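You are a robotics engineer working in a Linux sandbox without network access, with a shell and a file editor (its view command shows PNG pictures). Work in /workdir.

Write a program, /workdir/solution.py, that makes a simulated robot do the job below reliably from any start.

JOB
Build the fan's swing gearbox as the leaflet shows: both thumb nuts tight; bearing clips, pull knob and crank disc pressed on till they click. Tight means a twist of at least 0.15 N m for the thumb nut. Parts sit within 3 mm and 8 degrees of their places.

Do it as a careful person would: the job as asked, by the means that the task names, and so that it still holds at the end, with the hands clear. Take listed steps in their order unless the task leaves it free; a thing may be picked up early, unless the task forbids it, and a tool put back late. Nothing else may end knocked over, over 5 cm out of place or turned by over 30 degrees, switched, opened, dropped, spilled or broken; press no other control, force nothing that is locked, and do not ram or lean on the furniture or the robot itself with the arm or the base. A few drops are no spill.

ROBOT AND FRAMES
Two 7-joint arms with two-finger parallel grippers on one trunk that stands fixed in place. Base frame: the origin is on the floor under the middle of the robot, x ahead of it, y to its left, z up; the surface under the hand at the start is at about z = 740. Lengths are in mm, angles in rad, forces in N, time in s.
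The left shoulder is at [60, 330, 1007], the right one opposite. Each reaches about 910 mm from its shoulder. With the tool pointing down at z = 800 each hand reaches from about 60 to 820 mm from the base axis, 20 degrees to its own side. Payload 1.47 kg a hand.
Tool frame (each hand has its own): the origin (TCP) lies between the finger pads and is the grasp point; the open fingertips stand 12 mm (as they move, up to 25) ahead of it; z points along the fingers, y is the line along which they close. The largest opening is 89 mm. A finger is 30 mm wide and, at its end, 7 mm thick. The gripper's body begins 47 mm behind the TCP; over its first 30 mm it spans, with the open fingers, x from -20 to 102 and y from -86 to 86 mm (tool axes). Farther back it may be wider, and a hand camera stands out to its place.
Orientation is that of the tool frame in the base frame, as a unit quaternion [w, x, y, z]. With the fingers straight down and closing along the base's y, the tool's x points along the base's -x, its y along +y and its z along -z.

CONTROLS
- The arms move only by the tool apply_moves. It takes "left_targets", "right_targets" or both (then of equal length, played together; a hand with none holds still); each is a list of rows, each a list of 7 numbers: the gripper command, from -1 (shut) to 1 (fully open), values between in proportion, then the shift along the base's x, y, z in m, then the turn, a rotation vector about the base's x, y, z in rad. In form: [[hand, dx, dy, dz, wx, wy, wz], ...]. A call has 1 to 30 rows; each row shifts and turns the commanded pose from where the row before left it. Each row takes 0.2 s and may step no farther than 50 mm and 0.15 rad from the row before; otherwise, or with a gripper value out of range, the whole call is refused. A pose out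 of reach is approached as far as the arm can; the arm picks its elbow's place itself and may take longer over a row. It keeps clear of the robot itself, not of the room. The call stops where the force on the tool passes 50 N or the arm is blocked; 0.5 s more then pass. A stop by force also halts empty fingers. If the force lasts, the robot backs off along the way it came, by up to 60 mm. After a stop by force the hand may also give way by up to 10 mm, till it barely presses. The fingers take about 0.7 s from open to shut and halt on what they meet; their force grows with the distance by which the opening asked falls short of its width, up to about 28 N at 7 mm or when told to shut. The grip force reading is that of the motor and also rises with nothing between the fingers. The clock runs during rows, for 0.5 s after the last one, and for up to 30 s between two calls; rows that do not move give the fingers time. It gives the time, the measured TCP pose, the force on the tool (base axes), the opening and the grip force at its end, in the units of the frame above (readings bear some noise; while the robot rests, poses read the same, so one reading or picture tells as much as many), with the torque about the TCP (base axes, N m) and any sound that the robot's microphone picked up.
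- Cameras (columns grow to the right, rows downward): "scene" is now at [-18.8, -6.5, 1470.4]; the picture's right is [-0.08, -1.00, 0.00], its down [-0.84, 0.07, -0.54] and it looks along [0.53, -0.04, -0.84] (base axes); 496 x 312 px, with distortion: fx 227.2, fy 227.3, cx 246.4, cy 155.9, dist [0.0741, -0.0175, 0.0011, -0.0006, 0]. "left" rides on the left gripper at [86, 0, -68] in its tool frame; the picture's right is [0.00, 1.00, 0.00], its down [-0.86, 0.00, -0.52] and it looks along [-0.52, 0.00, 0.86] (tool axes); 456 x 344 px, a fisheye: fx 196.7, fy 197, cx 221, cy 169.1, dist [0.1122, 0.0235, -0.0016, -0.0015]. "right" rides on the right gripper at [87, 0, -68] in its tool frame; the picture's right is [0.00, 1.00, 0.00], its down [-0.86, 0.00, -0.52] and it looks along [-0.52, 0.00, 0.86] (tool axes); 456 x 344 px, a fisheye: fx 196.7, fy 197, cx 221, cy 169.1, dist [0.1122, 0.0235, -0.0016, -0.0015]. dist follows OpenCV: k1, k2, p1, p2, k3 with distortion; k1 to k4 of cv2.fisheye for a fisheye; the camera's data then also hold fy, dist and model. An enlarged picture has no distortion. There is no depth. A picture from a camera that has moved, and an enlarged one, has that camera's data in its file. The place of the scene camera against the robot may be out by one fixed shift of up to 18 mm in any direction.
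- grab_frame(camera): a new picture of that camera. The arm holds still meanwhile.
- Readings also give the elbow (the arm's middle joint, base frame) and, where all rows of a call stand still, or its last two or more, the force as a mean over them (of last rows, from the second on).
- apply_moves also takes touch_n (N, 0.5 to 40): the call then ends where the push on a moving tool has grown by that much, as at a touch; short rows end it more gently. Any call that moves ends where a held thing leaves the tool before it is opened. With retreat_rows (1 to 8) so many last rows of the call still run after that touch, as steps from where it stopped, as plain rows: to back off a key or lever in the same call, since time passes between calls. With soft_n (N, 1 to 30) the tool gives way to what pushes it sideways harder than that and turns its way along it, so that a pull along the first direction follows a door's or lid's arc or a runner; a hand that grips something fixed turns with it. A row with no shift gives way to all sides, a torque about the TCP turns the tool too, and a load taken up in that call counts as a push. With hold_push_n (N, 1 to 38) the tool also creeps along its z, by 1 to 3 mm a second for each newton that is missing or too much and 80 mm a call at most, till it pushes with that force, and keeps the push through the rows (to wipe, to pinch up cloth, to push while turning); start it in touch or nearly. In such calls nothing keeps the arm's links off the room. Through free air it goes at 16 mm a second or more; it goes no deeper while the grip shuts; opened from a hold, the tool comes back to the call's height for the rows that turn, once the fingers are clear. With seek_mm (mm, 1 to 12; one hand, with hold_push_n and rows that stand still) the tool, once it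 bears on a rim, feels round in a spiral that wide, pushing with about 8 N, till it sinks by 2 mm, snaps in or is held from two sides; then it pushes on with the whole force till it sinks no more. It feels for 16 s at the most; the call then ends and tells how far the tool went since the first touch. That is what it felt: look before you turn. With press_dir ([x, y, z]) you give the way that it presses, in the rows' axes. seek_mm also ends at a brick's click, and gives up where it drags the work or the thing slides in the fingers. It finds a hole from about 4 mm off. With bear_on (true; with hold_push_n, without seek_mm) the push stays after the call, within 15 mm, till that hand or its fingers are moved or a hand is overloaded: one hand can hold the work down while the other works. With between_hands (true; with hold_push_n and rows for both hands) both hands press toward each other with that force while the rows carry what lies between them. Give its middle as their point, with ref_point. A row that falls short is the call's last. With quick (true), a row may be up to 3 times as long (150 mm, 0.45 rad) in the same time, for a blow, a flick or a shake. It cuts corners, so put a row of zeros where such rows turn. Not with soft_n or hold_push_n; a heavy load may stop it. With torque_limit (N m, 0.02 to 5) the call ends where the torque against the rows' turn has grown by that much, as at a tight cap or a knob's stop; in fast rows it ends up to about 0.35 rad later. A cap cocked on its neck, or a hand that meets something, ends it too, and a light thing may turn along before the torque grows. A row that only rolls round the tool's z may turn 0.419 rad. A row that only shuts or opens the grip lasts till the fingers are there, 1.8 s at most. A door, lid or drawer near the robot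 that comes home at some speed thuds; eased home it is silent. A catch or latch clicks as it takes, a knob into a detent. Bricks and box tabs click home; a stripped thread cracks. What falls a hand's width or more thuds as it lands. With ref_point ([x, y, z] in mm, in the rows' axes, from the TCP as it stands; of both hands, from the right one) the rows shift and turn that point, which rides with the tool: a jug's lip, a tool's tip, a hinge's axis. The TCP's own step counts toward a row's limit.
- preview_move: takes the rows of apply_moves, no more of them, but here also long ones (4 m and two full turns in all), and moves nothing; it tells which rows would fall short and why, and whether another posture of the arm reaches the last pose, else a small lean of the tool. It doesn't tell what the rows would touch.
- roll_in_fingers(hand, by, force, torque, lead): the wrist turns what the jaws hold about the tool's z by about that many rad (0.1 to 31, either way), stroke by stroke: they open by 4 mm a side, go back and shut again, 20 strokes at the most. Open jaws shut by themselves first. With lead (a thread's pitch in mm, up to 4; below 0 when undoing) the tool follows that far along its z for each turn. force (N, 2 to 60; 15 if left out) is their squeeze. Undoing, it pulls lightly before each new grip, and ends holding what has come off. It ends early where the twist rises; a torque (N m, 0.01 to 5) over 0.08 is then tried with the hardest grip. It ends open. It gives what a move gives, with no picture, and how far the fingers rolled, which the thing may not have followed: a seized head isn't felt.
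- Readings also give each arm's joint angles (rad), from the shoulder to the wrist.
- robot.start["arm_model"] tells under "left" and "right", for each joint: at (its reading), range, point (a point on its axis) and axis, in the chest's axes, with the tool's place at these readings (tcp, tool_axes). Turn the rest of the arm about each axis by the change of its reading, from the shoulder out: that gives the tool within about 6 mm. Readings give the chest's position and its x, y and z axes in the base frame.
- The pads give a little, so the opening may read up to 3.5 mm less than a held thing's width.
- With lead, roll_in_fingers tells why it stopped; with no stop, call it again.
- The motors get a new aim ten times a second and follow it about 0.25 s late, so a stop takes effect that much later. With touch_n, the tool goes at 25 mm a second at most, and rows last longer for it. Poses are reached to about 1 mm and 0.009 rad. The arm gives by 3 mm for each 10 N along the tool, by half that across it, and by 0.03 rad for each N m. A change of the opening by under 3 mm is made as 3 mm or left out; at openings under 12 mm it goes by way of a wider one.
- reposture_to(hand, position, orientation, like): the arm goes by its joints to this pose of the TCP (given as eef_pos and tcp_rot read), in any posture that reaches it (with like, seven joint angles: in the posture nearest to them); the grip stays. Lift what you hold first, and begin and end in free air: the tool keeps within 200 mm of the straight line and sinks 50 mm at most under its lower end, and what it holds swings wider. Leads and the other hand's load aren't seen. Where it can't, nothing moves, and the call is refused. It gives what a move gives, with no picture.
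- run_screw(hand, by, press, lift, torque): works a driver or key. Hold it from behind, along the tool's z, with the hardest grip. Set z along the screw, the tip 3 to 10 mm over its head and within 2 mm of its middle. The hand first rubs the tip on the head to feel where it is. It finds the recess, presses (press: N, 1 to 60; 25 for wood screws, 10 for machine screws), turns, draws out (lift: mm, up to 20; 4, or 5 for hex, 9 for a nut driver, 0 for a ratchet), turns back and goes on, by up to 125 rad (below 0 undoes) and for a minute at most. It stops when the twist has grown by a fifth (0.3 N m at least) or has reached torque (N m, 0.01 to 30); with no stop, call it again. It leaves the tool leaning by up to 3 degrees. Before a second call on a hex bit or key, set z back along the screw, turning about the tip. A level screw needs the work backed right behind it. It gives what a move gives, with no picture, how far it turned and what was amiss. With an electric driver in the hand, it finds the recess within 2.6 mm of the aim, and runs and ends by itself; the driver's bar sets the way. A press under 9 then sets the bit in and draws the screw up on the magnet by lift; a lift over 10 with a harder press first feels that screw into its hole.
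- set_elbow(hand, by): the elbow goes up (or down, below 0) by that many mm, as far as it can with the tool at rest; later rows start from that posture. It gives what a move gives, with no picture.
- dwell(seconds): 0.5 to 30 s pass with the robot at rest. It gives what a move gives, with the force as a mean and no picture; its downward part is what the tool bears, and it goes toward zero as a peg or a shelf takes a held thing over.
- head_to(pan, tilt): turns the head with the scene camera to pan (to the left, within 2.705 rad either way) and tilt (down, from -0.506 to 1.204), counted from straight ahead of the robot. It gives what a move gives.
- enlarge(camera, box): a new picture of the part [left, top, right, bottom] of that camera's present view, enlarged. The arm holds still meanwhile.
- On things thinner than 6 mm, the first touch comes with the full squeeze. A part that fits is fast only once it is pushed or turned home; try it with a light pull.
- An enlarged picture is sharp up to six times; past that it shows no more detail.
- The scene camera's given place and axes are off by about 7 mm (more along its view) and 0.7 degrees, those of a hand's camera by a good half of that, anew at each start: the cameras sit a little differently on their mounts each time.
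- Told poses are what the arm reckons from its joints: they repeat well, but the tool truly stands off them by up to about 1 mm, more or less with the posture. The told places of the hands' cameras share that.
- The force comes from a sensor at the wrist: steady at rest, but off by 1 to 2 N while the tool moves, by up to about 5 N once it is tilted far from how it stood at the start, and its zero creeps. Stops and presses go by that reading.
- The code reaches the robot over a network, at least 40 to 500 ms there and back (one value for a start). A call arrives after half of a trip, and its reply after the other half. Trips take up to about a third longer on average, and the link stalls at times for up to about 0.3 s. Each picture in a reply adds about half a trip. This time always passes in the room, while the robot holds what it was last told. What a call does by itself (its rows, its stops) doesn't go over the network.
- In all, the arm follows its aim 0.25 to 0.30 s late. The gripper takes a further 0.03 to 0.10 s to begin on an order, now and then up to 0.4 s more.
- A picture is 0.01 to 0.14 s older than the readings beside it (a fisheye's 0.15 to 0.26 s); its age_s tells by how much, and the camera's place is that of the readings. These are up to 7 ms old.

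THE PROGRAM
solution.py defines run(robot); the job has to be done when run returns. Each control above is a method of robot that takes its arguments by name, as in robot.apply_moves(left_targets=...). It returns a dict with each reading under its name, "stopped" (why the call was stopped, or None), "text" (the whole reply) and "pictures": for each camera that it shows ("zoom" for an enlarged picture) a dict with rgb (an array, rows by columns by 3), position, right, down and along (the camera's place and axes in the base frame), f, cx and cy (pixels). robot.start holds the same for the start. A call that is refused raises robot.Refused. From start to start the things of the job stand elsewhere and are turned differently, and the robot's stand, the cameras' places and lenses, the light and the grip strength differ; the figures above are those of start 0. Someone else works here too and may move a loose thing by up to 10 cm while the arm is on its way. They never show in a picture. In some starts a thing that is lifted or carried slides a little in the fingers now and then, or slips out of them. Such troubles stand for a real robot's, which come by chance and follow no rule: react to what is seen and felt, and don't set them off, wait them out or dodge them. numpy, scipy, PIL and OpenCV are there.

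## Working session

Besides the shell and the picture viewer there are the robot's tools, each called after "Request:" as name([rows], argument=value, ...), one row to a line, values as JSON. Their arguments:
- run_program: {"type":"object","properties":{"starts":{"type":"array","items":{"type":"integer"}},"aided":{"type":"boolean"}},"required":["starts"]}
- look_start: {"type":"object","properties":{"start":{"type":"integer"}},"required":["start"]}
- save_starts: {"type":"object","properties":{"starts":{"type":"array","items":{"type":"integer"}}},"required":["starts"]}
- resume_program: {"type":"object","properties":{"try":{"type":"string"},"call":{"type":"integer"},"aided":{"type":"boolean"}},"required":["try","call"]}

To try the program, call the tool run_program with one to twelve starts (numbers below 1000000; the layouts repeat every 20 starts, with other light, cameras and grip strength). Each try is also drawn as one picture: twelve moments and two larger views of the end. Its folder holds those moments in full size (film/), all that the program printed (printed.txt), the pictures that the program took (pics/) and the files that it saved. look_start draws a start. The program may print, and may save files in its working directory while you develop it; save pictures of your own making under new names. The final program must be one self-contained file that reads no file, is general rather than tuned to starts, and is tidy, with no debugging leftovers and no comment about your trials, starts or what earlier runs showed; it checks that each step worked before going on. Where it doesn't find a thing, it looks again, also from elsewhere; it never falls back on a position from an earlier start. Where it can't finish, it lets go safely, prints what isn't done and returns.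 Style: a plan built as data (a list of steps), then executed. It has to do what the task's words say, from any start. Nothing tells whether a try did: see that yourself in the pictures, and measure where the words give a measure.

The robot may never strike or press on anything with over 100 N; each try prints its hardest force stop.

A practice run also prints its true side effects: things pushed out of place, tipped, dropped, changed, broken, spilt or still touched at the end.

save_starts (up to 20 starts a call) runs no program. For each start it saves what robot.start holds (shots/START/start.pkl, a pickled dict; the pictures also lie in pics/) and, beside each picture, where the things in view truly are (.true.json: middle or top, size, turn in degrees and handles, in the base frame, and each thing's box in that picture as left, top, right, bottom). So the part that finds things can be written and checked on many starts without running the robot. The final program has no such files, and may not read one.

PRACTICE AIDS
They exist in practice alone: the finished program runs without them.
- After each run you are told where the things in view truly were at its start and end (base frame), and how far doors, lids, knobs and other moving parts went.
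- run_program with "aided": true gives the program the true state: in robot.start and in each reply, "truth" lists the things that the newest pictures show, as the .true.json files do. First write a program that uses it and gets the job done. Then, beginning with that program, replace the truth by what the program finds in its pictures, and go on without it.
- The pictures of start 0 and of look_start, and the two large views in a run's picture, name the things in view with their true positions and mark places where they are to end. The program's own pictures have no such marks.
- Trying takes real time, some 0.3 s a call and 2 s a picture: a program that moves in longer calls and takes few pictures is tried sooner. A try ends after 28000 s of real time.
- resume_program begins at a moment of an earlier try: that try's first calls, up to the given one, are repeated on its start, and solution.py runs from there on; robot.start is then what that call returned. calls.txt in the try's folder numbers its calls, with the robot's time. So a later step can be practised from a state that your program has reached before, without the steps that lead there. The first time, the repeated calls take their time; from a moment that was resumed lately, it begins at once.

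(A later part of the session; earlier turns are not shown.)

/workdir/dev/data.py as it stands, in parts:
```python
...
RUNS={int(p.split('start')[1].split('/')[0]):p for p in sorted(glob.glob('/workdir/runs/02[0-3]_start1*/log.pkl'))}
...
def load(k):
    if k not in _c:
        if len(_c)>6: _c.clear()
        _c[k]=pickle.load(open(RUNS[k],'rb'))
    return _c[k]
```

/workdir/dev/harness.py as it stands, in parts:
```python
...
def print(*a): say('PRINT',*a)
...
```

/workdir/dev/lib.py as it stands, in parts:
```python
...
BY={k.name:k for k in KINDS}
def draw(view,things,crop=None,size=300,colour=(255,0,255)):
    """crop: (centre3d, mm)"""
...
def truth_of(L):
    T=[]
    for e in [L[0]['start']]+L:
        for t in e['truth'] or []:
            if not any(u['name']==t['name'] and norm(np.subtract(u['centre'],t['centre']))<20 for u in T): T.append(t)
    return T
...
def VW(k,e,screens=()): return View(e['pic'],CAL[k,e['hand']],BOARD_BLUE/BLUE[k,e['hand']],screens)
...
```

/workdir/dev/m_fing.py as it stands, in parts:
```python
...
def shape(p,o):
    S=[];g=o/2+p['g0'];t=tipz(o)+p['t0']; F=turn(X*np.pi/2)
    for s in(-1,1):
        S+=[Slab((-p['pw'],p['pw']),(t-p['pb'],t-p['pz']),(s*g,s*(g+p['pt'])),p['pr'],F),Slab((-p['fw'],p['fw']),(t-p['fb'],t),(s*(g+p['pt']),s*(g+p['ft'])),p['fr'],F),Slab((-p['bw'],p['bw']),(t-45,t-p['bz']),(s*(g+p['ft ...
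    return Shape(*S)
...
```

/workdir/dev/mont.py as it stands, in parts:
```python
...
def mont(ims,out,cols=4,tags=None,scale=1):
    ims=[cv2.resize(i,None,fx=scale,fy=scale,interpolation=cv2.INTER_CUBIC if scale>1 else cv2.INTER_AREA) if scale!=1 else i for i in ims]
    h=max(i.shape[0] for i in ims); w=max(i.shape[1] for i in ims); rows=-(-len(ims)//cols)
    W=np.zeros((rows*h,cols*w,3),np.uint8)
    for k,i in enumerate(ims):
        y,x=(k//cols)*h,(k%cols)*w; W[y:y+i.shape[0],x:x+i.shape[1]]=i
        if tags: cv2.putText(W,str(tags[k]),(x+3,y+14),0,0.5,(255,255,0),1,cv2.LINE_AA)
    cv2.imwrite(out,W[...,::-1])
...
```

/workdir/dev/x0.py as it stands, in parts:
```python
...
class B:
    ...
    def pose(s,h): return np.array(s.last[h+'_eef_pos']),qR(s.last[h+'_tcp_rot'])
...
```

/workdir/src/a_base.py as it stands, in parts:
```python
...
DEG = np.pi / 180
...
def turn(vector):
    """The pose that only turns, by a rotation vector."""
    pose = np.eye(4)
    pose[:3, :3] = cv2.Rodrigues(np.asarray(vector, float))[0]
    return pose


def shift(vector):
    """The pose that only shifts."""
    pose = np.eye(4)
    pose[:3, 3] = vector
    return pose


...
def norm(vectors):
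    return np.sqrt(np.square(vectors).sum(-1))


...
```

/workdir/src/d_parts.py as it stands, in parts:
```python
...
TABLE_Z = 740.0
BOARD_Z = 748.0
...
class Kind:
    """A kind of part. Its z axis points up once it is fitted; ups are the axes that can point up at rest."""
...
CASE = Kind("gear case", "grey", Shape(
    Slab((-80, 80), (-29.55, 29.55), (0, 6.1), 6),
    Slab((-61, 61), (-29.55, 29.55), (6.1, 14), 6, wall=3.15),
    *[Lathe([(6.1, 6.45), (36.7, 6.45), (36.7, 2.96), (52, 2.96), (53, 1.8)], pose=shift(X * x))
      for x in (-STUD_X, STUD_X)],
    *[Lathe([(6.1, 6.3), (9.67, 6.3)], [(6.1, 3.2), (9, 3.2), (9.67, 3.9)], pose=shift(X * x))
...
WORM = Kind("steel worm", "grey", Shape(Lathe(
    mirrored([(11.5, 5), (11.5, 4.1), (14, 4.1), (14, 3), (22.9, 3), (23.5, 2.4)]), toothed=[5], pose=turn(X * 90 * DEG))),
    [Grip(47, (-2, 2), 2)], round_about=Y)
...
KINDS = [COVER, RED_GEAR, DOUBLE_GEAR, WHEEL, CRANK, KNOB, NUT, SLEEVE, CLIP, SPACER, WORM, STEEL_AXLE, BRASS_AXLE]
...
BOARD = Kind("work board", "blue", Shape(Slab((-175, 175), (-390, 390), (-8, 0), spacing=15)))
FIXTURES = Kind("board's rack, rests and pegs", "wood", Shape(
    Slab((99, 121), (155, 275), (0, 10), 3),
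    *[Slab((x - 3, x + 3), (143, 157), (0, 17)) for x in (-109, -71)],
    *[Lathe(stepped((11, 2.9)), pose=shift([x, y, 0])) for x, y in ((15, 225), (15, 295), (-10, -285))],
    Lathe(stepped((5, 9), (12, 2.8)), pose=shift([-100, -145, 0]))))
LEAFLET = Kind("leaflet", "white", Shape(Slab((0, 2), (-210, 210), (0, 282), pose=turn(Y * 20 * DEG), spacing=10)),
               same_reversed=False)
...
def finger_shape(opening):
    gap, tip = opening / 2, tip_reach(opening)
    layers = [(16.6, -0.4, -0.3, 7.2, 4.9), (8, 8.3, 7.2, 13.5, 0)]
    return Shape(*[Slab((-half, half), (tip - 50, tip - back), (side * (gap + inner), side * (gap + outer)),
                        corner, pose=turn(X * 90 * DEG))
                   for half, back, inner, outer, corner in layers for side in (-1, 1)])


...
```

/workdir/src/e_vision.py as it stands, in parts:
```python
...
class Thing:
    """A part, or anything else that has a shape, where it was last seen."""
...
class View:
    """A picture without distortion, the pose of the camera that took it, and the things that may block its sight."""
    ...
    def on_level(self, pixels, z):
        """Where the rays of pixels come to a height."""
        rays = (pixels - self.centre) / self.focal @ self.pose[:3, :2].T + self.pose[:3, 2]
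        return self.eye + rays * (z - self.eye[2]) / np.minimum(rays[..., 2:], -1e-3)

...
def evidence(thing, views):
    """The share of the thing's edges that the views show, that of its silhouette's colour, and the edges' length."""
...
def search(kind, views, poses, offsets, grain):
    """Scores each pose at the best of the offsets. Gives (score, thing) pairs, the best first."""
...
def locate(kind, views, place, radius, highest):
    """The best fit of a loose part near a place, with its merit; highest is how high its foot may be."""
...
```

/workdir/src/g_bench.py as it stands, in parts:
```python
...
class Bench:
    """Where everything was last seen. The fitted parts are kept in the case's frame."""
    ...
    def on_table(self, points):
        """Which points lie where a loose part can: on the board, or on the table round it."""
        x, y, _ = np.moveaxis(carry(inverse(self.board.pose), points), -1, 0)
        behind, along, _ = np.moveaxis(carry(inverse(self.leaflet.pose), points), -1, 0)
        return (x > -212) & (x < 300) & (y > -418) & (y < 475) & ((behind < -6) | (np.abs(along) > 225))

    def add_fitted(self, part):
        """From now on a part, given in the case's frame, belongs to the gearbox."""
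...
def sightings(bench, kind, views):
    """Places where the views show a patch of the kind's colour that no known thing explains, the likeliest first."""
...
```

```bash
cd /workdir; cat src/g_bench.py src/i_crew.py src/z_run.py
```

```text
# ---------------------------------------------------------------- what is known of the table

class Bench:
    """Where everything was last seen. The fitted parts are kept in the case's frame."""

    def __init__(self, board, leaflet, case):
        self.board = board
        self.leaflet = leaflet
        self.gearbox = case
        self.fitted = []
        self.loose = []

    @property
    def fixtures(self):
        return Thing(FIXTURES, self.board.pose)

    def standing(self, without=None):
        """The things on the board."""
        return [thing for thing in [self.fixtures, self.gearbox] + self.loose if thing is not without]

    def near(self, place, radius, without=None):
        return [thing for thing in self.standing(without) if thing.distance(place[None], radius)[0] < radius]

    def tallest(self):
        return max(BOARD_Z + 56, self.gearbox.points[:, 2].max())

    def on_table(self, points):
        """Which points lie where a loose part can: on the board, or on the table round it."""
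        x, y, _ = np.moveaxis(carry(inverse(self.board.pose), points), -1, 0)
        behind, along, _ = np.moveaxis(carry(inverse(self.leaflet.pose), points), -1, 0)
        return (x > -212) & (x < 300) & (y > -418) & (y < 475) & ((behind < -6) | (np.abs(along) > 225))

    def add_fitted(self, part):
        """From now on a part, given in the case's frame, belongs to the gearbox."""
        self.fitted.append(part)
        solids = [copy.copy(solid) for solid in part.kind.shape.solids]
        for solid in solids:
            solid.pose = part.pose @ solid.pose
        shape = Shape(*self.gearbox.kind.shape.solids, *solids)
        self.gearbox = Thing(Kind("gearbox", "grey", shape, same_reversed=False), self.gearbox.pose)

    def clearance(self, balls, poses, without=None, limit=4.0):
        """For each pose of a set of balls, how far they stay from everything, counted up to the limit."""
        least = np.full(poses.shape[:-2], limit)
        for group in (balls[balls[:, 3] == 0], balls[balls[:, 3] > 0]):
            if not len(group):
                continue
            centres = group[:, :3] @ np.swapaxes(poses[..., :3, :3], -1, -2) + poses[..., None, :3, 3]
            far = limit + group[:, 3].max()
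            gaps = np.minimum(centres[..., 2] - TABLE_Z, self.leaflet.distance(centres, far + 7) - 7)
            low = centres[..., 2] - group[:, 3] < self.tallest() + limit
            if low.any():
                points = centres[low]
                middle, radius = (points.min(0) + points.max(0)) / 2, norm(np.ptp(points, axis=0)) / 2 + far
                things = [self.board] + self.near(middle, radius, without)
                gaps[low] = np.min([gaps[low]] + [thing.distance(points, far) for thing in things], 0)
            least = np.minimum(least, (gaps - group[:, 3]).min(-1))
        return least


def overview(robot):
    """The board, the leaflet and the case as the scene camera shows them."""
    camera = Camera(robot, "scene")
    for pan, tilt in ((0, 0.9), (0, 1.15), (0.35, 0.8), (-0.35, 0.8)):
        robot.head_to(pan=pan, tilt=tilt)
        pose = camera_pose(robot.grab_frame(camera="scene")["pictures"]["scene"])
        view = camera.look(pose, carry(pose, Z * 900), 1500)
        blue = cv2.morphologyEx((view.map(likeness, "blue") > 0.3).astype(np.uint8), cv2.MORPH_OPEN, np.ones((3, 3)))
        patches = cv2.findContours(blue, cv2.RETR_EXTERNAL, cv2.CHAIN_APPROX_SIMPLE)[0]
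        if not patches:
            continue
        rim = view.on_level(max(patches, key=cv2.contourArea)[:, 0], BOARD_Z)
        middle = np.r_[cv2.minAreaRect(rim[:, :2].astype(np.float32))[0], BOARD_Z]
        camera.balance(view)
        view = camera.look(pose, middle + [90, 0, 60], 950)
        board = loose_fit(Thing(BOARD, shift(middle)), view, np.arange(-15, 16, 3) * DEG, 40, 5.0)
        leaflet = Thing(LEAFLET, board.pose @ shift([250, 0, TABLE_Z - BOARD_Z]))
        leaflet = level_fit(leaflet, view, np.arange(-24, 25, 2) * DEG, 100, 5.0)
        if min(evidence(board, [view])[0], evidence(leaflet, [view])[0]) < 0.3:
            continue
        for y in (0, -200, 200):
            case = Thing(CASE, board.pose @ shift(Y * y))
            view = camera.look(pose, case.middle, 400)
            case = level_fit(case, view, np.arange(0, 360, 5) * DEG, 130, 2.0)
            if borne_out(case, [view]):
                level = shift([*board.pose[:2, 3], BOARD_Z]) @ turn(Z * heading(board.pose[:3, 0])) @ inverse(board.pose)
                return Bench(board.moved(level), leaflet.moved(level), case.moved(level))
    raise CannotFinish("the board, the leaflet and the gear case are not all in sight")


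def level_fit(thing, view, yaws, radius, grain):
    """A thing found in a view after a slide and a turn on the surface that it stands on."""
    for _ in range(2):
        offsets = grid((radius, radius, 0), grain / 2) @ thing.pose[:3, :3].T
        thing = search(thing.kind, [view], [thing.pose @ turn(Z * yaw) for yaw in yaws], offsets, grain)[0][1]
        radius = 5 * grain
    return refine(thing, [view], [5, 5, 0, 0, 0, 0.1], 2 * grain, thing.pose)


def loose_fit(thing, view, yaws, radius, grain):
    """A thing as it appears to a camera whose place is known only roughly."""
    ray = unit(thing.middle - view.eye)
    depths = np.linspace(-0.8, 0.8, 11) * radius
    for coarseness in (2.5, 1):
        poses = [shift(ray * depth) @ thing.pose @ turn(Z * yaw) for depth in depths for yaw in yaws]
        offsets = grid((radius, radius, 0), coarseness * grain / 2) @ view.pose[:3, :3].T
        ranked = search(thing.kind, [view], poses, offsets, coarseness * grain)
        thing, radius, yaws, depths = ranked[0][1], 4 * grain, np.array([-1, 0, 1]) * DEG, depths[2:-2]
    spread = [5 * grain] * 3 + [0.02] * 3
    thing = max((refine(thing, [view], spread, 3 * grain) for _, thing in ranked[:5]), key=lambda fit: merit(fit, [view]))
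    return refine(thing, [view], spread, grain)


def hand_eye(views, cases):
    """The camera's correction and the case's pose that explain how the case appeared, and the misfit in pixels."""
    points = CASE.shape.points[::25]
    guess = shift([*cases[0].pose[:2, 3], BOARD_Z]) @ turn(Z * heading(cases[0].pose[:3, 0]))
    spread = np.r_[[5] * 3, [0.01] * 3, 50, 50, 0.3, 0.002, 0.002, 0.5, [0.2] * 3 * len(views)]

    def unpack(values):
        rows = (values * spread).reshape(-1, 3)
        return shift(rows[0]) @ turn(rows[1]), guess @ shift(rows[2]) @ turn(rows[3]), rows[4:]

    def misses(values):
        correction, case, slips = unpack(values)
        found = [values]
        for view, seen, slip in zip(views, cases, slips):
            appears = view.pose @ inverse(view.pose @ correction) @ shift(slip) @ case
            found.append((view.project(carry(appears, points)) - view.project(carry(seen.pose, points))).ravel())
        return np.concatenate(found)
    solution = least_squares(misses, 0 * spread)
    return *unpack(solution.x)[:2], solution.fun[len(spread):].std()


def sightings(bench, kind, views):
    """Places where the views show a patch of the kind's colour that no known thing explains, the likeliest first."""
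    found = []
    for view in views:
        pixels = np.dstack(np.meshgrid(*map(np.arange, view.size)))
        scale = view.scale(view.on_level(view.size / 2, BOARD_Z))
        known = sum(view.silhouette(thing) for thing in bench.standing() + [bench.leaflet] + view.screens[:1])
        free = (cv2.dilate(known, np.ones((int(5 * scale),) * 2)) == 0) & bench.on_table(view.on_level(pixels, BOARD_Z + 4))
        patches = cv2.morphologyEx(view.map(likeness, kind.colour) * free, cv2.MORPH_OPEN, np.ones((int(2.5 * scale),) * 2))
        patches = cv2.GaussianBlur(patches, (0, 0), 0.38 * kind.shape.reach * scale)
        peaks = (patches >= cv2.dilate(patches, np.ones((15, 15)))) & (patches > 0.07)
        found += zip(patches[peaks], view.on_level(pixels[peaks], BOARD_Z + 0.25 * kind.shape.reach + 2))
    places = [carry(bench.board.pose, hole) for hole in RACK_HOLES if kind in (STEEL_AXLE, BRASS_AXLE)]
    for _, place in sorted(found, key=lambda pair: -pair[0]):
        if all(norm(place - other) > kind.shape.reach for other in places):
            places.append(place)
    return places


# ---------------------------------------------------------------- getting about and finding things

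class Scout:
    """Moves the hands over the table, one at a time, and keeps the bench's record up to date."""

    def __init__(self, robot):
        self.robot = robot
        self.hands = [Hand(robot, side) for side in ("left", "right")]
        self.hand = self.hands[0]
        self.bench = None
        self.surveys = 0

    def get_ready(self):
        """Parks the arms, finds the board and the case, and calibrates the hands' cameras on the case."""
        for hand in self.hands:
            above = upright(hand.aim, max(hand.aim[2, 3], hand.parking[2, 3]))
            hand.move(line(hand.aim, above, 40) + line(above, hand.parking, 45, hand.sweep_to(hand.parking)))
        self.bench = overview(self.robot)
        for hand in self.hands:
            self.calibrate(hand)
        self.survey()

    def use(self, hand):
        """Makes a hand the working one, and parks the other."""
        if hand is not self.hand:
            self.travel(self.hand.parking)
            self.hand = hand

    def balls(self):
        """The working hand with its load."""
        balls = hand_balls(round(self.hand.opening))
        if self.hand.load:
            points = self.hand.load.points[::3]
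            balls = np.r_[balls, np.c_[points, np.zeros(len(points))]]
        return balls

    def cruising_height(self, tool):
        """The height of the TCP at which the hand and its load pass over everything, tilted or not."""
        balls = self.balls()
        tilts = line(upright(tool, tool[2, 3]), tool, 50) + [upright(tool, 0)]
        return self.bench.tallest() + 12 - min((balls[:, :3] @ pose[2, :3] - balls[:, 3]).min() for pose in tilts)

    def raised(self, tool, extra=0.0):
        return shift(Z * max(self.cruising_height(tool) + extra - tool[2, 3], 0)) @ tool

    def travel(self, goal):
        """Goes up, across with the tool pointing down, and down to a goal; the tool tilts only on the spot."""
        hand = self.hand
        stride = 32 if hand.load else 45
        for extra in (0, 40, 90, 150, 230):
            start, end = self.raised(hand.aim, extra), self.raised(goal, extra)
            first, last = upright(start, start[2, 3]), upright(end, end[2, 3])
            legs = [line(start, first, stride), line(first, last, stride, hand.sweep_to(last)), line(last, end, stride)]
            if self.bench.clearance(self.balls(), np.array(sum(legs, []))).min() > 0:
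                break
        else:
            raise Setback("there is no free way for the hand")
        legs = [line(hand.aim, start, 20), *legs, line(end, goal, 20)]
        if gap_between(hand.aim, goal) < 12:
            legs = [line(hand.aim, goal, 6)]
        hand.move([pose for leg in legs for pose in leg + leg[-1:] * (len(leg) > 1)])

    def stations(self, place, heights, aheads, hands=None, yaws=SPINS):
        """A hand, and tool poses from which its camera, at one of the heights, has a place the given ways ahead."""
        hands = hands or ([self.hand] if self.hand.load else self.hands)
        found = []
        for rank, (height, ways) in enumerate(itertools.product(heights, aheads)):
            for hand, spin in itertools.product(hands, yaws):
                eye = hand.mount[:3, 3]
                poses = [with_point_at(spin @ attitude(0), eye + [-way, 0, height], place) for way in ways]
                cost = max(posture(hand.side, pose)[0] for pose in poses)
                balls = self.balls() if hand is self.hand else hand_balls(round(hand.opening))
                if cost < 4 and self.bench.clearance(balls, np.array(poses), limit=15).min() > 10:
                    cost += 0.3 * rank + 0.3 * abs(hand.sweep_to(poses[0])) + (hand is not self.hand)
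                    found.append((cost, hand, poses))
            if found and min(cost for cost, _, _ in found) < 1.2 + 0.3 * rank:
                break
        if not found:
            raise Setback("a place is out of the cameras' reach")
        return min(found, key=lambda choice: choice[0])[1:]

    def views_of(self, place, size, heights, aheads, screens=()):
        hand, poses = self.stations(place, heights, aheads)
        self.use(hand)
        views = []
        for pose in poses:
            self.travel(pose)
            views.append(hand.look(place, size, [*screens] + ([hand.load.moved(hand.pose)] if hand.load else [])))
        return views

    def wide_view(self, place, size):
        return self.views_of(np.r_[place[:2], BOARD_Z], size, (330, 280), ([100], [60], [170], [240]))[0]

    def calibrate(self, hand):
        """Works out how a hand's camera really sits, from views of the case all round."""
        bench = self.bench
        self.use(hand)
        for height in (135, 165, 150):
            views, cases = [], []
            for yaw, tilt in ((90, 0), (90, -25), (45, 0), (150, 0), (-150, 0), (-90, 0)):
                pose = shift(bench.gearbox.pose[:3, 3] + Z * height) @ attitude(MIRROR[hand.side][1, 1] * yaw * DEG, tilt * DEG)
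                if posture(hand.side, pose)[0] > 3 or bench.clearance(self.balls(), pose, limit=25) < 20:
                    continue
                self.travel(pose)
                view = hand.look(carry(bench.gearbox.pose, Z * 15), 200 if views else 240)
                hand.camera.balance(view)
                case = loose_fit(bench.gearbox, view, np.array([0] if views else [0, 3, -3, 177, 180, 183]) * DEG, 25 if views else 40, 1.0)
                if evidence(case, [view])[0] > 0.55:
                    if not views:
                        self.follow_case(case.pose)
                    views.append(view)
                    cases.append(case)
            if len(views) >= 4:
                correction, case, misfit = hand_eye(views, cases)
                if misfit < 0.45:
                    hand.camera.correction = correction
                    self.follow_case(case)
                    return
        raise CannotFinish(f"the {hand.side} camera does not show the gear case clearly")

    def follow_case(self, pose):
        """Takes a better sight of the case as one of the board and the leaflet, too."""
        bench = self.bench
        slide = shift((pose[:3, 3] - bench.gearbox.pose[:3, 3]) * [1, 1, 0])
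        bench.board, bench.leaflet = bench.board.moved(slide), bench.leaflet.moved(slide)
        bench.gearbox.pose = shift([*pose[:2, 3], BOARD_Z]) @ turn(Z * heading(pose[:3, 0]))

    def survey(self):
        """Looks over the whole board, each time from other places, and makes a new list of the loose parts."""
        bench = self.bench
        aside = np.array([np.cos(2.4 * self.surveys), np.sin(2.4 * self.surveys), 0]) * 45 * (self.surveys > 0)
        size = 300 if self.surveys else 240
        self.surveys += 1
        views = []
        for row, y in enumerate(np.linspace(-360, 360, 5)):
            for x in (-150, 0, 150)[::(-1) ** row]:
                try:
                    views.append(self.wide_view(carry(bench.board.pose, [x, y, 0]) + aside, size))
                except Setback as setback:
                    print(f"Survey: {setback}.")
        board = refine(refine(bench.board, views, [5, 5, 0, 0, 0, 0.02], 14), views, [2, 2, 0, 0, 0, 0.01], 3)
        bench.leaflet = bench.leaflet.moved(board.pose @ inverse(bench.board.pose))
        bench.board = board
        bench.loose = []
        self.identify(views)

    def missing(self):
        """The kinds of which a part is neither fitted, nor held, nor known to lie somewhere."""
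        known = [thing.kind for thing in self.bench.fitted + self.bench.loose + [self.hand.load] if thing]
        return [kind for kind in KINDS if known.count(kind) < kind.number]

    def identify(self, views):
        """Takes a close look at whatever in the views may be a missing part."""
        for kind in self.missing():
            for place in sightings(self.bench, kind, views)[:7]:
                if kind in self.missing() and all(thing.distance(place[None], 3)[0] > 2 for thing in self.bench.loose):
                    try:
                        self.inspect(place, kind)
                    except Setback as setback:
                        print(f"Looking for the {kind.name}: {setback}.")

    def inspect(self, place, expected):
        """Looks closely at a place, and records the missing part that lies there, if any."""
        big = expected is COVER
        views = self.views_of(place, 250 if big else 90, (240, 200) if big else (170,), ([20, 90], [5, 55], [70, 140]),
                              self.bench.near(place, 45))
        found = []
        for kind in self.missing():
            middle = views[0].project(place + grid((14, 14, 0), 1.0))[None]
            if (kind is COVER) == big and sample(views[0].map(likeness, kind.colour), middle).mean() > 0.015:
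                score, thing = locate(kind, views, place, 60 if big else 14, BOARD_Z + 6)
                if borne_out(thing, views):
                    found.append((score, thing))
        if found:
            self.bench.loose.append(max(found, key=lambda pair: pair[0])[1])


def run(robot):
    Scout(robot).get_ready()
```

```bash
cd /workdir; cat dev/harness.py dev/lib.py dev/data.py dev/build.sh dev/mont.py; ls runs; ls runs/022_start111; grep -v " no " runs/022_start111/out.txt | cut -c1-200 | head -70
```

```text
# ================================================================ development logging
import pickle,time,traceback,builtins,sys
OUT=open('out.txt','w'); LOG=[]; TRUTH={}; T0=time.time(); CLOCK=[0,0]
np.set_printoptions(precision=2,suppress=True,linewidth=200)
def say(*a): builtins.print('%4.0f c%d v%d'%(CLOCK[0],CLOCK[1],len(LOG)-1),*[round(float(x),2) if isinstance(x,(float,np.floating)) else x for x in a],file=OUT,flush=True)
def print(*a): say('PRINT',*a)
class Spy:
    def __init__(s,r): s._r=r; s.start=r.start; s.Refused=r.Refused; s.last=None
    def __getattr__(s,n):
        def f(**k):
            r=getattr(s._r,n)(**k); s.last=r; CLOCK[0]=r.get('time_s',CLOCK[0]); CLOCK[1]+=1
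            for row in r['text'].splitlines():
                if row.startswith('heard'): say('HEARD',row)
            if r.get('stopped') and 'changed by as much' not in r['stopped']: say('STOPPED',n,r['stopped'][:150])
            if n=='set_elbow': say('set_elbow')
            return r
        return f
_look=Camera.look
def look(self,pose,point,size,screens=()):
    v=_look(self,pose,point,size,screens); r=self.robot.last; p=dict(r['pictures']['zoom']); p['rgb']=cv2.imencode('.jpg',p['rgb'][...,::-1],[1,96,cv2.IMWRITE_JPEG_SAMPLING_FACTOR,cv2.IMWRITE_JPEG_SAMPLING_FACTOR_444])[1]
    f=sys._getframe(1); tag=[]
    while f and len(tag)<2:
        if f.f_code.co_name not in ('look','views_of','w','wide_view'): tag.append(f.f_code.co_name)
        f=f.f_back
    v.index=len(LOG); v.truth=r.get('truth') or []; h=[h for h in CREW.hands if h.side==self.name]
    LOG.append(dict(tag=tag[0],pic=p,hand=self.name,correction=self.correction,gains=self.gains,screens=[(t.kind.name,t.pose) for t in screens],truth=v.truth,P=np.array(point),size=size,fits=[],
        pose=h[0].pose if h else None,opening=h[0].opening if h else 0,load=(h[0].load.kind.name,h[0].load.pose) if h and h[0].load else None,fitted=[(t.kind.name,t.pose) for t in CREW.bench.fitted] if CREW.bench else []))
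    return v
Camera.look=look
def err(t,views):
    n='gear case' if t.kind.name=='gearbox' else t.kind.name; m=carry(t.pose,CASE.shape.middle) if n=='gear case' else t.middle
    T=[u for v in views for u in v.truth if n in u['name']]
    return np.round(min((m-u['centre'] for u in T),key=norm),1) if T else '?'
def desc(t,views):
    for v in views: LOG[v.index]['fits'].append((t.kind.name,t.pose))
    return '%s at %s lean %.0f yaw %.1f err %s ev %s'%(t.kind.name,np.round(t.middle,1),t.kind.lean(t.pose)/DEG,heading(t.pose[:3,1])/DEG-90,err(t,views),np.array(evidence(t,views)))
def hook(owner,name,after):
    f=owner[name] if isinstance(owner,dict) else getattr(owner,name)
    def w(*a,**k):
        t=time.time(); r=f(*a,**k); after(r,time.time()-t,*a); return r
    if isinstance(owner,dict): owner[name]=w
    else: setattr(owner,name,w)
G=globals()
hook(G,'locate',lambda r,t,*a: say('  locate',desc(r[1],a[1]),'merit %.0f'%r[0],'OK' if borne_out(r[1],a[1]) else 'no','%.1fs'%t))
hook(G,'track',lambda r,t,*a: say('  track',desc(r,a[1]),'moved',r.middle-a[0].middle,'%.1fs'%t))
hook(G,'level_fit',lambda r,t,*a: say('  level_fit',desc(r,[a[1]]),'%.1fs'%t))
hook(G,'loose_fit',lambda r,t,*a: say('  loose_fit',desc(r,[a[1]]),'%.1fs'%t))
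hook(G,'hand_eye',lambda r,t,*a: say('hand_eye',r[0][:3,3],rotvec(r[0])*1e3,r[1][:3,3],r[2]))
hook(Scout,'survey',lambda r,t,s: say('SURVEY missing',[k.name for k in s.missing()],'board',s.bench.board.pose[:3,3],heading(s.bench.board.pose[:3,0])/DEG,'leaflet',s.bench.leaflet.pose[:3,3],heading(s.bench.leaflet.pose[:3,0])/DEG,'%.0fs'%t))
_init=Scout.__init__
def init(s,*a): 
    global CREW; CREW=s; _init(s,*a)
Scout.__init__=init
#EXTRA
_run=run
def run(robot):
    try: _run(Spy(robot))
    except Exception: say('CRASH',traceback.format_exc()); builtins.print('CRASH')
    finally:
        say('END real %.0f cpu %.0f'%(time.time()-T0,time.process_time())); pickle.dump(LOG,open('log.pkl','wb'))
import glob,sys,time,pickle
exec(compile(''.join(open(f).read() for f in sorted(glob.glob('/workdir/src/*.py'))),'/workdir/dev/_all.py','exec'))
open('/workdir/dev/_all.py','w').write(''.join(open(f).read() for f in sorted(glob.glob('/workdir/src/*.py'))))
from data import *
from mont import mont
np.set_printoptions(precision=2,suppress=True,linewidth=200)
cv2.setNumThreads(1)
BY={k.name:k for k in KINDS}
def draw(view,things,crop=None,size=300,colour=(255,0,255)):
    """crop: (centre3d, mm)"""
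    if crop is not None:
        c=view.project(np.array(crop[0],float)); h=crop[1]/2*view.scale(np.array(crop[0],float))
    else: c=view.size/2; h=view.size.max()/2
    s=size/(2*h); M=np.array([[s,0,-(c[0]-h)*s],[0,s,-(c[1]-h)*s]])
    im=cv2.warpAffine(np.clip(view.rgb,0,255).astype(np.uint8),M,(size,size),flags=cv2.INTER_CUBIC)
    for t in things:
        if t is None: continue
        for p in Outline(view,t).pixels:
            q=np.round(M@np.r_[p,1]).astype(int)
            if 0<=q[0]<size and 0<=q[1]<size: im[q[1],q[0]]=colour; im[q[1],max(q[0]-1,0)]=colour
    return im
def truth_of(L):
    T=[]
    for e in [L[0]['start']]+L:
        for t in e['truth'] or []:
            if not any(u['name']==t['name'] and norm(np.subtract(u['centre'],t['centre']))<20 for u in T): T.append(t)
    return T
try:
    CAL=pickle.load(open('/workdir/dev/cal.pkl','rb')); BLUE=pickle.load(open('/workdir/dev/blue.pkl','rb'))
except Exception: pass
def VW(k,e,screens=()): return View(e['pic'],CAL[k,e['hand']],BOARD_BLUE/BLUE[k,e['hand']],screens)
def case_of(L):
    red=[t for t in truth_of(L) if 'red gear' in t['name']][0]; return np.array([red['centre'][0]+135,red['centre'][1]+145,748])
import pickle,glob,numpy as np
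RUNS={int(p.split('start')[1].split('/')[0]):p for p in sorted(glob.glob('/workdir/runs/02[0-3]_start1*/log.pkl'))}
_c={}
def load(k):
    if k not in _c:
        if len(_c)>6: _c.clear()
        _c[k]=pickle.load(open(RUNS[k],'rb'))
    return _c[k]
#!/bin/bash
# build.sh [clean]
cd /workdir; cat src/*.py > solution.py
[ "$1" = clean ] || cat dev/harness.py >> solution.py
python3 -m py_compile solution.py
import sys,pickle,numpy as np,cv2
def mont(ims,out,cols=4,tags=None,scale=1):
    ims=[cv2.resize(i,None,fx=scale,fy=scale,interpolation=cv2.INTER_CUBIC if scale>1 else cv2.INTER_AREA) if scale!=1 else i for i in ims]
    h=max(i.shape[0] for i in ims); w=max(i.shape[1] for i in ims); rows=-(-len(ims)//cols)
    W=np.zeros((rows*h,cols*w,3),np.uint8)
    for k,i in enumerate(ims):
        y,x=(k//cols)*h,(k%cols)*w; W[y:y+i.shape[0],x:x+i.shape[1]]=i
        if tags: cv2.putText(W,str(tags[k]),(x+3,y+14),0,0.5,(255,255,0),1,cv2.LINE_AA)
    cv2.imwrite(out,W[...,::-1])
if __name__=='__main__':
    L=pickle.load(open(sys.argv[1],'rb')); idx=eval(sys.argv[2]); cols=int(sys.argv[3]); sc=float(sys.argv[4]) if len(sys.argv)>4 else 1
    idx=[i for i in idx if i<len(L)]
    mont([L[i]['pic']['rgb'] for i in idx],'/workdir/pics/m.png',cols,[f"{i} {L[i]['tag']}" for i in idx],sc)
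002_start0
003_start0
004_start0
005_start0
006_start0
007_start0
008_start0
009_start0
010_start0
011_start0
012_start0
013_start0
014_start0
015_start0
016_start0
017_start0
018_start19
018_start7
019_start19
020_start101
021_start100
021_start102
021_start103
021_start104
021_start105
021_start107
021_start108
021_start109
022_start111
022_start117
calls.txt
film
film.png
log.pkl
out.txt
pics
printed.txt
solution.py
  21 c10 v1   loose_fit work board at [403.1  -2.1 743.7] lean 0 yaw 0.2 err ? ev [   0.7     0.81 3164.7 ] 0.4s
  21 c10 v1   level_fit leaflet at [706.8 100.7 873.1] lean 0 yaw -13.1 err ? ev [   0.62    0.36 2091.95] 0.2s
  21 c11 v2   level_fit gear case at [436.8  -2.6 774.4] lean 0 yaw -89.9 err ? ev [   0.54    0.66 2191.73] 4.0s
  31 c13 v3   loose_fit gear case at [435.3  -2.1 777.4] lean 0 yaw -90.0 err ? ev [   0.74    0.57 1888.42] 3.2s
  37 c15 v4   loose_fit gear case at [435.3  -0.8 778.2] lean 0 yaw -90.0 err ? ev [   0.76    0.98 2018.05] 1.6s
  42 c17 v5   loose_fit gear case at [437.1  -2.6 777.4] lean 0 yaw -90.0 err ? ev [   0.7    0.8 2111.5] 1.6s
  49 c19 v6   loose_fit gear case at [434.5   0.4 777.7] lean 0 yaw -90.1 err ? ev [   0.67    0.78 2122.17] 1.6s
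  56 c23 v7   loose_fit gear case at [436.1   2.2 777.6] lean 0 yaw -89.9 err ? ev [   0.66    0.84 2095.64] 1.7s
  62 c25 v8   loose_fit gear case at [438.8   1.6 777.4] lean 0 yaw -90.0 err ? ev [   0.81    0.98 1870.75] 1.5s
  62 c25 v8 hand_eye [ 1.64 -3.31  1.4 ] [-1.28  0.19  1.04] [436.96  -0.19 748.15] 0.11
  77 c31 v9   loose_fit gear case at [437.1   0.1 769.4] lean 0 yaw -90.1 err ? ev [   0.76    0.88 1873.41] 3.1s
  83 c33 v10   loose_fit gear case at [437.4   2.3 769.2] lean 0 yaw -90.0 err ? ev [   0.74    0.86 2015.42] 1.5s
  89 c35 v11   loose_fit gear case at [436.6   0.1 769.3] lean 0 yaw -90.1 err ? ev [   0.7     0.78 2110.61] 1.6s
  95 c37 v12   loose_fit gear case at [438.1   0.6 769.4] lean 0 yaw -90.0 err ? ev [   0.68    0.86 2101.78] 1.6s
 100 c39 v13   loose_fit gear case at [437.8   1.3 769. ] lean 0 yaw -90.1 err ? ev [   0.64    0.81 2125.03] 1.6s
 106 c41 v14   loose_fit gear case at [437.3   1.5 769.2] lean 0 yaw -90.1 err ? ev [   0.75    0.98 1890.75] 1.6s
 106 c41 v14 hand_eye [ 1.08  3.01 -4.09] [-1.8  -4.99 -2.77] [437.23   0.84 747.92] 0.06
 178 c86 v31   locate gear cover at [ 525.4 -210.4  761.4] lean 0 yaw -256.9 err [0.4 0.6 0.4] ev [   0.87    0.94 1771.76] merit 1674 OK 2.6s
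 191 c94 v33   locate large red gear at [ 302.1 -144.6  757.2] lean 0 yaw -69.6 err [0.1 0.4 0.2] ev [  0.73   0.61 496.64] merit 315 OK 1.1s
 216 c99 v35   locate yellow double gear at [561.1 311.8 759.9] lean 0 yaw -0.0 err [ 0.1 -0.2 -0.1] ev [  0.64   0.58 578.75] merit 306 OK 1.3s
 244 c105 v37   locate white worm wheel at [291.8 -96.4 758.2] lean 76 yaw 70.4 err [  39.8 -438.4    2.2] ev [  0.33   0.48 384.27] merit 53 OK 1.5s
 244 c105 v37   locate pull knob at [292.5 -93.4 758.4] lean 90 yaw -215.7 err [-0.5 -0.4  0.4] ev [  0.75   0.69 395.15] merit 254 OK 1.9s
 244 c105 v37   locate gear spacer at [287.3 -89.7 758.7] lean 90 yaw -215.1 err [ -18.7 -275.7    2.7] ev [  0.68   0.41 166.22] merit 74 OK 0.7s
 272 c112 v39   locate white worm wheel at [252.1 341.8 756.5] lean 0 yaw 0.0 err [ 0.1 -0.2  0.5] ev [  0.72   0.47 554.44] merit 306 OK 0.7s
 293 c118 v41   locate crank disc at [228.9   2.4 756.9] lean 0 yaw -125.6 err [-0.1 -0.6 -0.1] ev [  0.8    0.85 470.12] merit 390 OK 9.3s
 310 c122 v43   locate thumb nut at [317.   78.7 754.4] lean 0 yaw -124.7 err [-0.  -0.3  0.4] ev [  0.79   0.78 314.43] merit 247 OK 0.9s
 322 c126 v45   locate thumb nut at [330.8  -3.4 754.4] lean 0 yaw -0.0 err [-0.2 -0.4  0.4] ev [  0.71   0.77 315.54] merit 218 OK 0.9s
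 338 c132 v47   locate clutch sleeve at [378.9  83.7 752.5] lean 0 yaw -184.5 err [-0.1 -0.3  0.5] ev [  0.72   0.96 269.32] merit 214 OK 1.0s
 345 c136 v49   locate bearing clip at [499.   80.8 752.5] lean 90 yaw -263.9 err [ 0.  -0.2  0.5] ev [  0.74   0.87 277.86] merit 199 OK 5.9s
 345 c136 v49   locate short brass axle at [491.8  77.4 756.1] lean 90 yaw 5.6 err [-20.2 -93.6  -8.9] ev [  0.46   0.31 183.57] merit 36 OK 0.6s
 360 c142 v51   locate bearing clip at [264.  112.6 752.5] lean 90 yaw -164.1 err [ 0.  -0.4  0.5] ev [  0.64   0.56 270.56] merit 130 OK 5.4s
 360 c142 v51   locate short brass axle at [266.5 114.9 769.1] lean 31 yaw -256.7 err [-245.5  -56.1    4.1] ev [  0.42   0.46 129.33] merit 26 OK 0.5s
 502 c221 v81   locate short brass axle at [511.8 172.  765. ] lean 0 yaw -236.6 err [-0.2  1.  -0. ] ev [  0.78   0.89 100.57] merit 83 OK 0.5s
 510 c225 v83   locate gear spacer at [516.  219.6 754.4] lean 90 yaw -0.1 err [210.   33.6  -1.6] ev [  0.44   0.3  130.34] merit 23 OK 0.6s
 510 c225 v83   locate steel worm at [506.6 217.2 777. ] lean 78 yaw 77.1 err [220.6 -33.8  24. ] ev [  0.33   0.46 298.46] merit 38 OK 1.1s
 510 c225 v83   locate long steel axle at [511.7 215.8 775. ] lean 0 yaw 0.0 err [-0.3  0.8 -0. ] ev [  0.8    0.51 130.08] merit 85 OK 0.6s
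 529 c234 v85   locate long steel axle at [512.2 258.7 775. ] lean 0 yaw -0.0 err [ 0.2 -0.3  0. ] ev [  0.8    0.57 132.63] merit 90 OK 0.7s
 529 c234 v85 SURVEY missing ['gear spacer', 'steel worm'] board [402.02  -2.   748.  ] -0.0 leaflet [658.97 110.44 740.  ] -13.28 419s
 529 c234 v85 END real 517 cpu 183
```

View /workdir/start0/pics/000_scene.png

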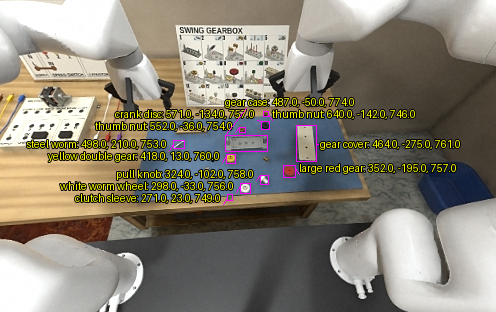

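```bash
cd /workdir; sed -i 's/02\[0-3\]_start1/02[01]_start1/' dev/data.py
cat >> dev/lib.py <<'EOF'
# ---- new-format logs
ALL={**BY,**{k.name:k for k in (CASE,BOARD,FIXTURES,LEAFLET)}}
def nlog(name):
    p=glob.glob('/workdir/runs/%s*/log.pkl'%name); assert len(p)>=1,p
    return pickle.load(open(sorted(p,key=len)[0],'rb'))
def gearbox_of(e,pose):
    b=Bench(None,None,Thing(CASE,pose))
    for n,p in e['fitted']: b.add_fitted(Thing(ALL[n],p))
    return b.gearbox
def thing_of(e,n,p):
    if n=='fingers': return Thing(Kind('fingers','black',finger_shape(round(e['opening'],1))),p)
    if n=='gearbox': return gearbox_of(e,p)
    return Thing(ALL[n],p)
def NV(e):
    p=dict(e['pic']); p['rgb']=cv2.imdecode(p['rgb'],1)[...,::-1]
    v=View(p,e['correction'],e['gains'],[thing_of(e,*s) for s in e['screens']]); v.truth=e['truth']; return v
def ntruth(L):
    T=[]
    for e in L:
        for t in e['truth'] or []:
            if not any(u['name']==t['name'] and norm(np.subtract(u['centre'],t['centre']))<20 for u in T): T.append(t)
    return T
EOF
cat > dev/show.py <<'EOF'
"""show.py run 'indices' cols size [crop_mm] [nofit] -> pics/m.png"""
import sys; sys.path.insert(0,'/workdir/dev')
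from lib import *
L=nlog(sys.argv[1]); idx=[i for i in eval(sys.argv[2]) if i<len(L)]; cols=int(sys.argv[3]); size=int(sys.argv[4]); crop=float(sys.argv[5]) if len(sys.argv)>5 else 0
ims=[]
for i in idx:
    e=L[i]; v=NV(e); fits=[thing_of(e,*f) for f in e['fits']] if len(sys.argv)<7 else []
    ims.append(draw(v,fits[-3:],(e['P'],crop) if crop else None,size))
mont(ims,'/workdir/pics/m.png',cols,[f"{i} {L[i]['tag']}" for i in idx])
EOF
python3 dev/show.py 022_start111 'range(15,30)' 5 300 0 nofit
```

```text
(no output)
```

View /workdir/pics/m.png

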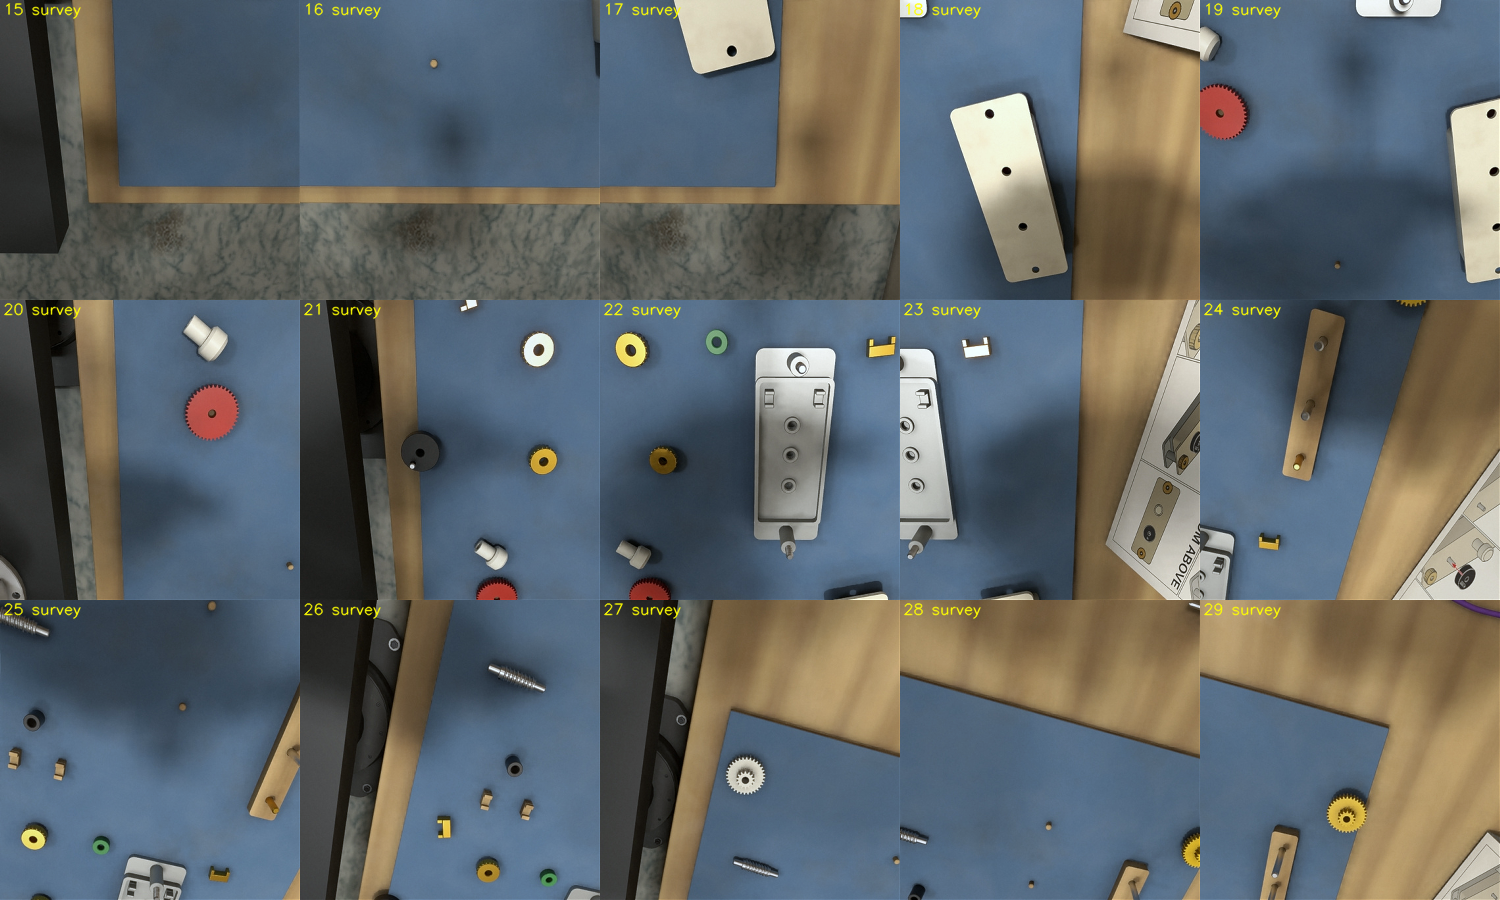

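```bash
cd /workdir; python3 - <<'EOF'
import re
p='src/g_bench.py'; s=open(p).read()
s=s.replace("(x > -212) & (x < 300) & (y > -418) & (y < 475) & ((behind < -6) | (np.abs(along) > 225))","(x > -202) & (x < 300) & (y > -407) & (y < 475) & ((behind < -8) | (np.abs(along) > 225))")
s=s.replace("bench.on_table(view.on_level(pixels, BOARD_Z + 4))","bench.on_table(view.on_level(pixels, TABLE_Z))")
open(p,'w').write(s)
EOF
cat > dev/t_sight.py <<'EOF'
import sys; sys.path.insert(0,'/workdir/dev')
from lib import *
import re
def bench_of(name,L):
    txt=open(glob.glob('/workdir/runs/%s*/out.txt'%name)[0]).read()
    m=re.search(r'SURVEY.*board \[(.*?)\] (\S+) leaflet \[(.*?)\] (\S+)',txt)
    f=lambda a,b: shift(np.array(a.split(),float))@turn(Z*float(b)*DEG)
    board=Thing(BOARD,f(m[1],m[2])); return Bench(board,Thing(LEAFLET,f(m[3],m[4])),Thing(CASE,board.pose@shift([35,0,0])@turn(-Z*np.pi/2)))
if __name__=='__main__':
  for name in sys.argv[1:]:
    L=nlog(name); b=bench_of(name,L); T=ntruth(L); views=[NV(e) for e in L if e['tag']=='survey'][:15]
    fits=[Thing(ALL[n],p) for e in L for n,p in e['fits'] if n in BY]
    for k in KINDS:
        t0=time.time(); P=sightings(b,k,views); tr=[np.array(t['centre']) for t in T if k.name in t['name']]
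        print(name,k.name,len(P),[int(min(norm((p-c)[:2]) for c in tr)) for p in P][:9] if tr else '?','%.1f'%(time.time()-t0))
        for c in tr:
            ok=[f for f in fits if f.kind is k and norm(f.middle-c)<3]
            b.loose.append(ok[0] if ok else Thing(k,shift(c-k.shape.middle)))
EOF
python3 dev/t_sight.py 022_start111 022_start117
```

```text
022_start111 gear cover 5 [16, 272, 621, 363, 532] 0.5
022_start111 large red gear 2 [17, 13] 0.3
022_start111 yellow double gear 5 [4, 337, 390, 240, 356] 0.3
022_start111 white worm wheel 8 [440, 0, 270, 361, 232, 97, 339, 167] 0.3
022_start111 crank disc 14 [1, 120, 253, 190, 428, 114, 309, 404, 324] 0.3
022_start111 pull knob 6 [3, 176, 269, 204, 343, 275] 0.3
022_start111 thumb nut 4 [3, 2, 182, 60] 0.3
022_start111 clutch sleeve 1 [2] 0.3
022_start111 bearing clip 2 [2, 2] 0.2
022_start111 gear spacer 16 [2, 517, 74, 480, 67, 195, 512, 389, 381] 0.2
022_start111 steel worm 1 [10] 0.3
022_start111 long steel axle 4 [46, 2, 2, 236] 0.3
022_start111 short brass axle 3 [2, 42, 86] 0.3
022_start117 gear cover 3 [9, 109, 527] 0.5
022_start117 large red gear 3 [18, 14, 14] 0.2
022_start117 yellow double gear 5 [3, 144, 324, 335, 365] 0.2
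022_start117 white worm wheel 8 [2, 460, 422, 193, 92, 70, 200, 421] 0.2
022_start117 crank disc 7 [8, 428, 47, 349, 344, 191, 63] 0.2
022_start117 pull knob 7 [4, 398, 441, 497, 483, 40, 410] 0.2
022_start117 thumb nut 4 [3, 443, 1, 425] 0.2
022_start117 clutch sleeve 1 [1] 0.2
022_start117 bearing clip 2 [8, 0] 0.2
022_start117 gear spacer 7 [2, 92, 475, 256, 576, 452, 295] 0.2
022_start117 steel worm 2 [2, 383] 0.3
022_start117 long steel axle 5 [44, 1, 1, 236, 325] 0.2
022_start117 short brass axle 3 [1, 43, 87] 0.2
```

```bash
cd /workdir; cat > dev/t_worm.py <<'EOF'
import sys; sys.path.insert(0,'/workdir/dev')
from lib import *
ims=[];tags=[]
for k in sorted(RUNS):
    L=load(k); T=truth_of(L); E=[e for e in L if 'steel worm' in str(e['tag'])]
    if not E: print(k,set(str(e['tag']) for e in L)); continue
    c=np.array([t for t in T if 'steel worm' in t['name']][0]['centre'],float)
    V=[VW(k,e) for e in E][:2]
    s,t=locate(WORM,V,c+[3,-4,0],14,BOARD_Z+6); print(k,len(E),s,t.middle-c,np.array(evidence(t,V)))
    ims+=[draw(V[0],[t],(c,60),400)]; tags+=[k]
mont(ims[:8],'/workdir/pics/m.png',4,tags)
EOF
python3 dev/t_worm.py
```

```text
100 2 78.00735347049307 [ 0.02 -1.09 -0.1 ] [  0.37   0.48 380.31]
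101 2 82.32040729001125 [-0.17 -1.22 -1.25] [  0.39   0.6  362.73]
102 {'case', 'white worm wheel', 'crank disc', 'bearing clip', 'thumb nut', 'clutch sleeve', 'scene', 'tile', 'short brass axle', 'long steel axle', 'large red gear', 'yellow double gear', 'gear cover', 'pull knob', 'fingers', 'gear spacer'}
103 2 120.95493348623228 [ 0.25 -0.16 -0.09] [  0.45   0.53 384.33]
104 2 118.15261006487094 [-0.17  0.75 -0.09] [  0.41   0.64 360.04]
105 2 126.214014623131 [ 0.14  0.34 -0.1 ] [  0.41   0.68 364.7 ]
107 {'case', 'white worm wheel', 'thumb nut', 'bearing clip', 'crank disc', 'scene', 'tile', 'short brass axle', 'long steel axle', 'large red gear', 'yellow double gear', 'gear cover', 'pull knob', 'fingers', 'gear spacer'}
108 2 96.11888824928329 [ 0.44 -0.46 -0.1 ] [  0.36   0.62 350.84]
109 2 137.10936609407784 [-0.12 -0.7  -0.09] [  0.44   0.64 383.11]
```

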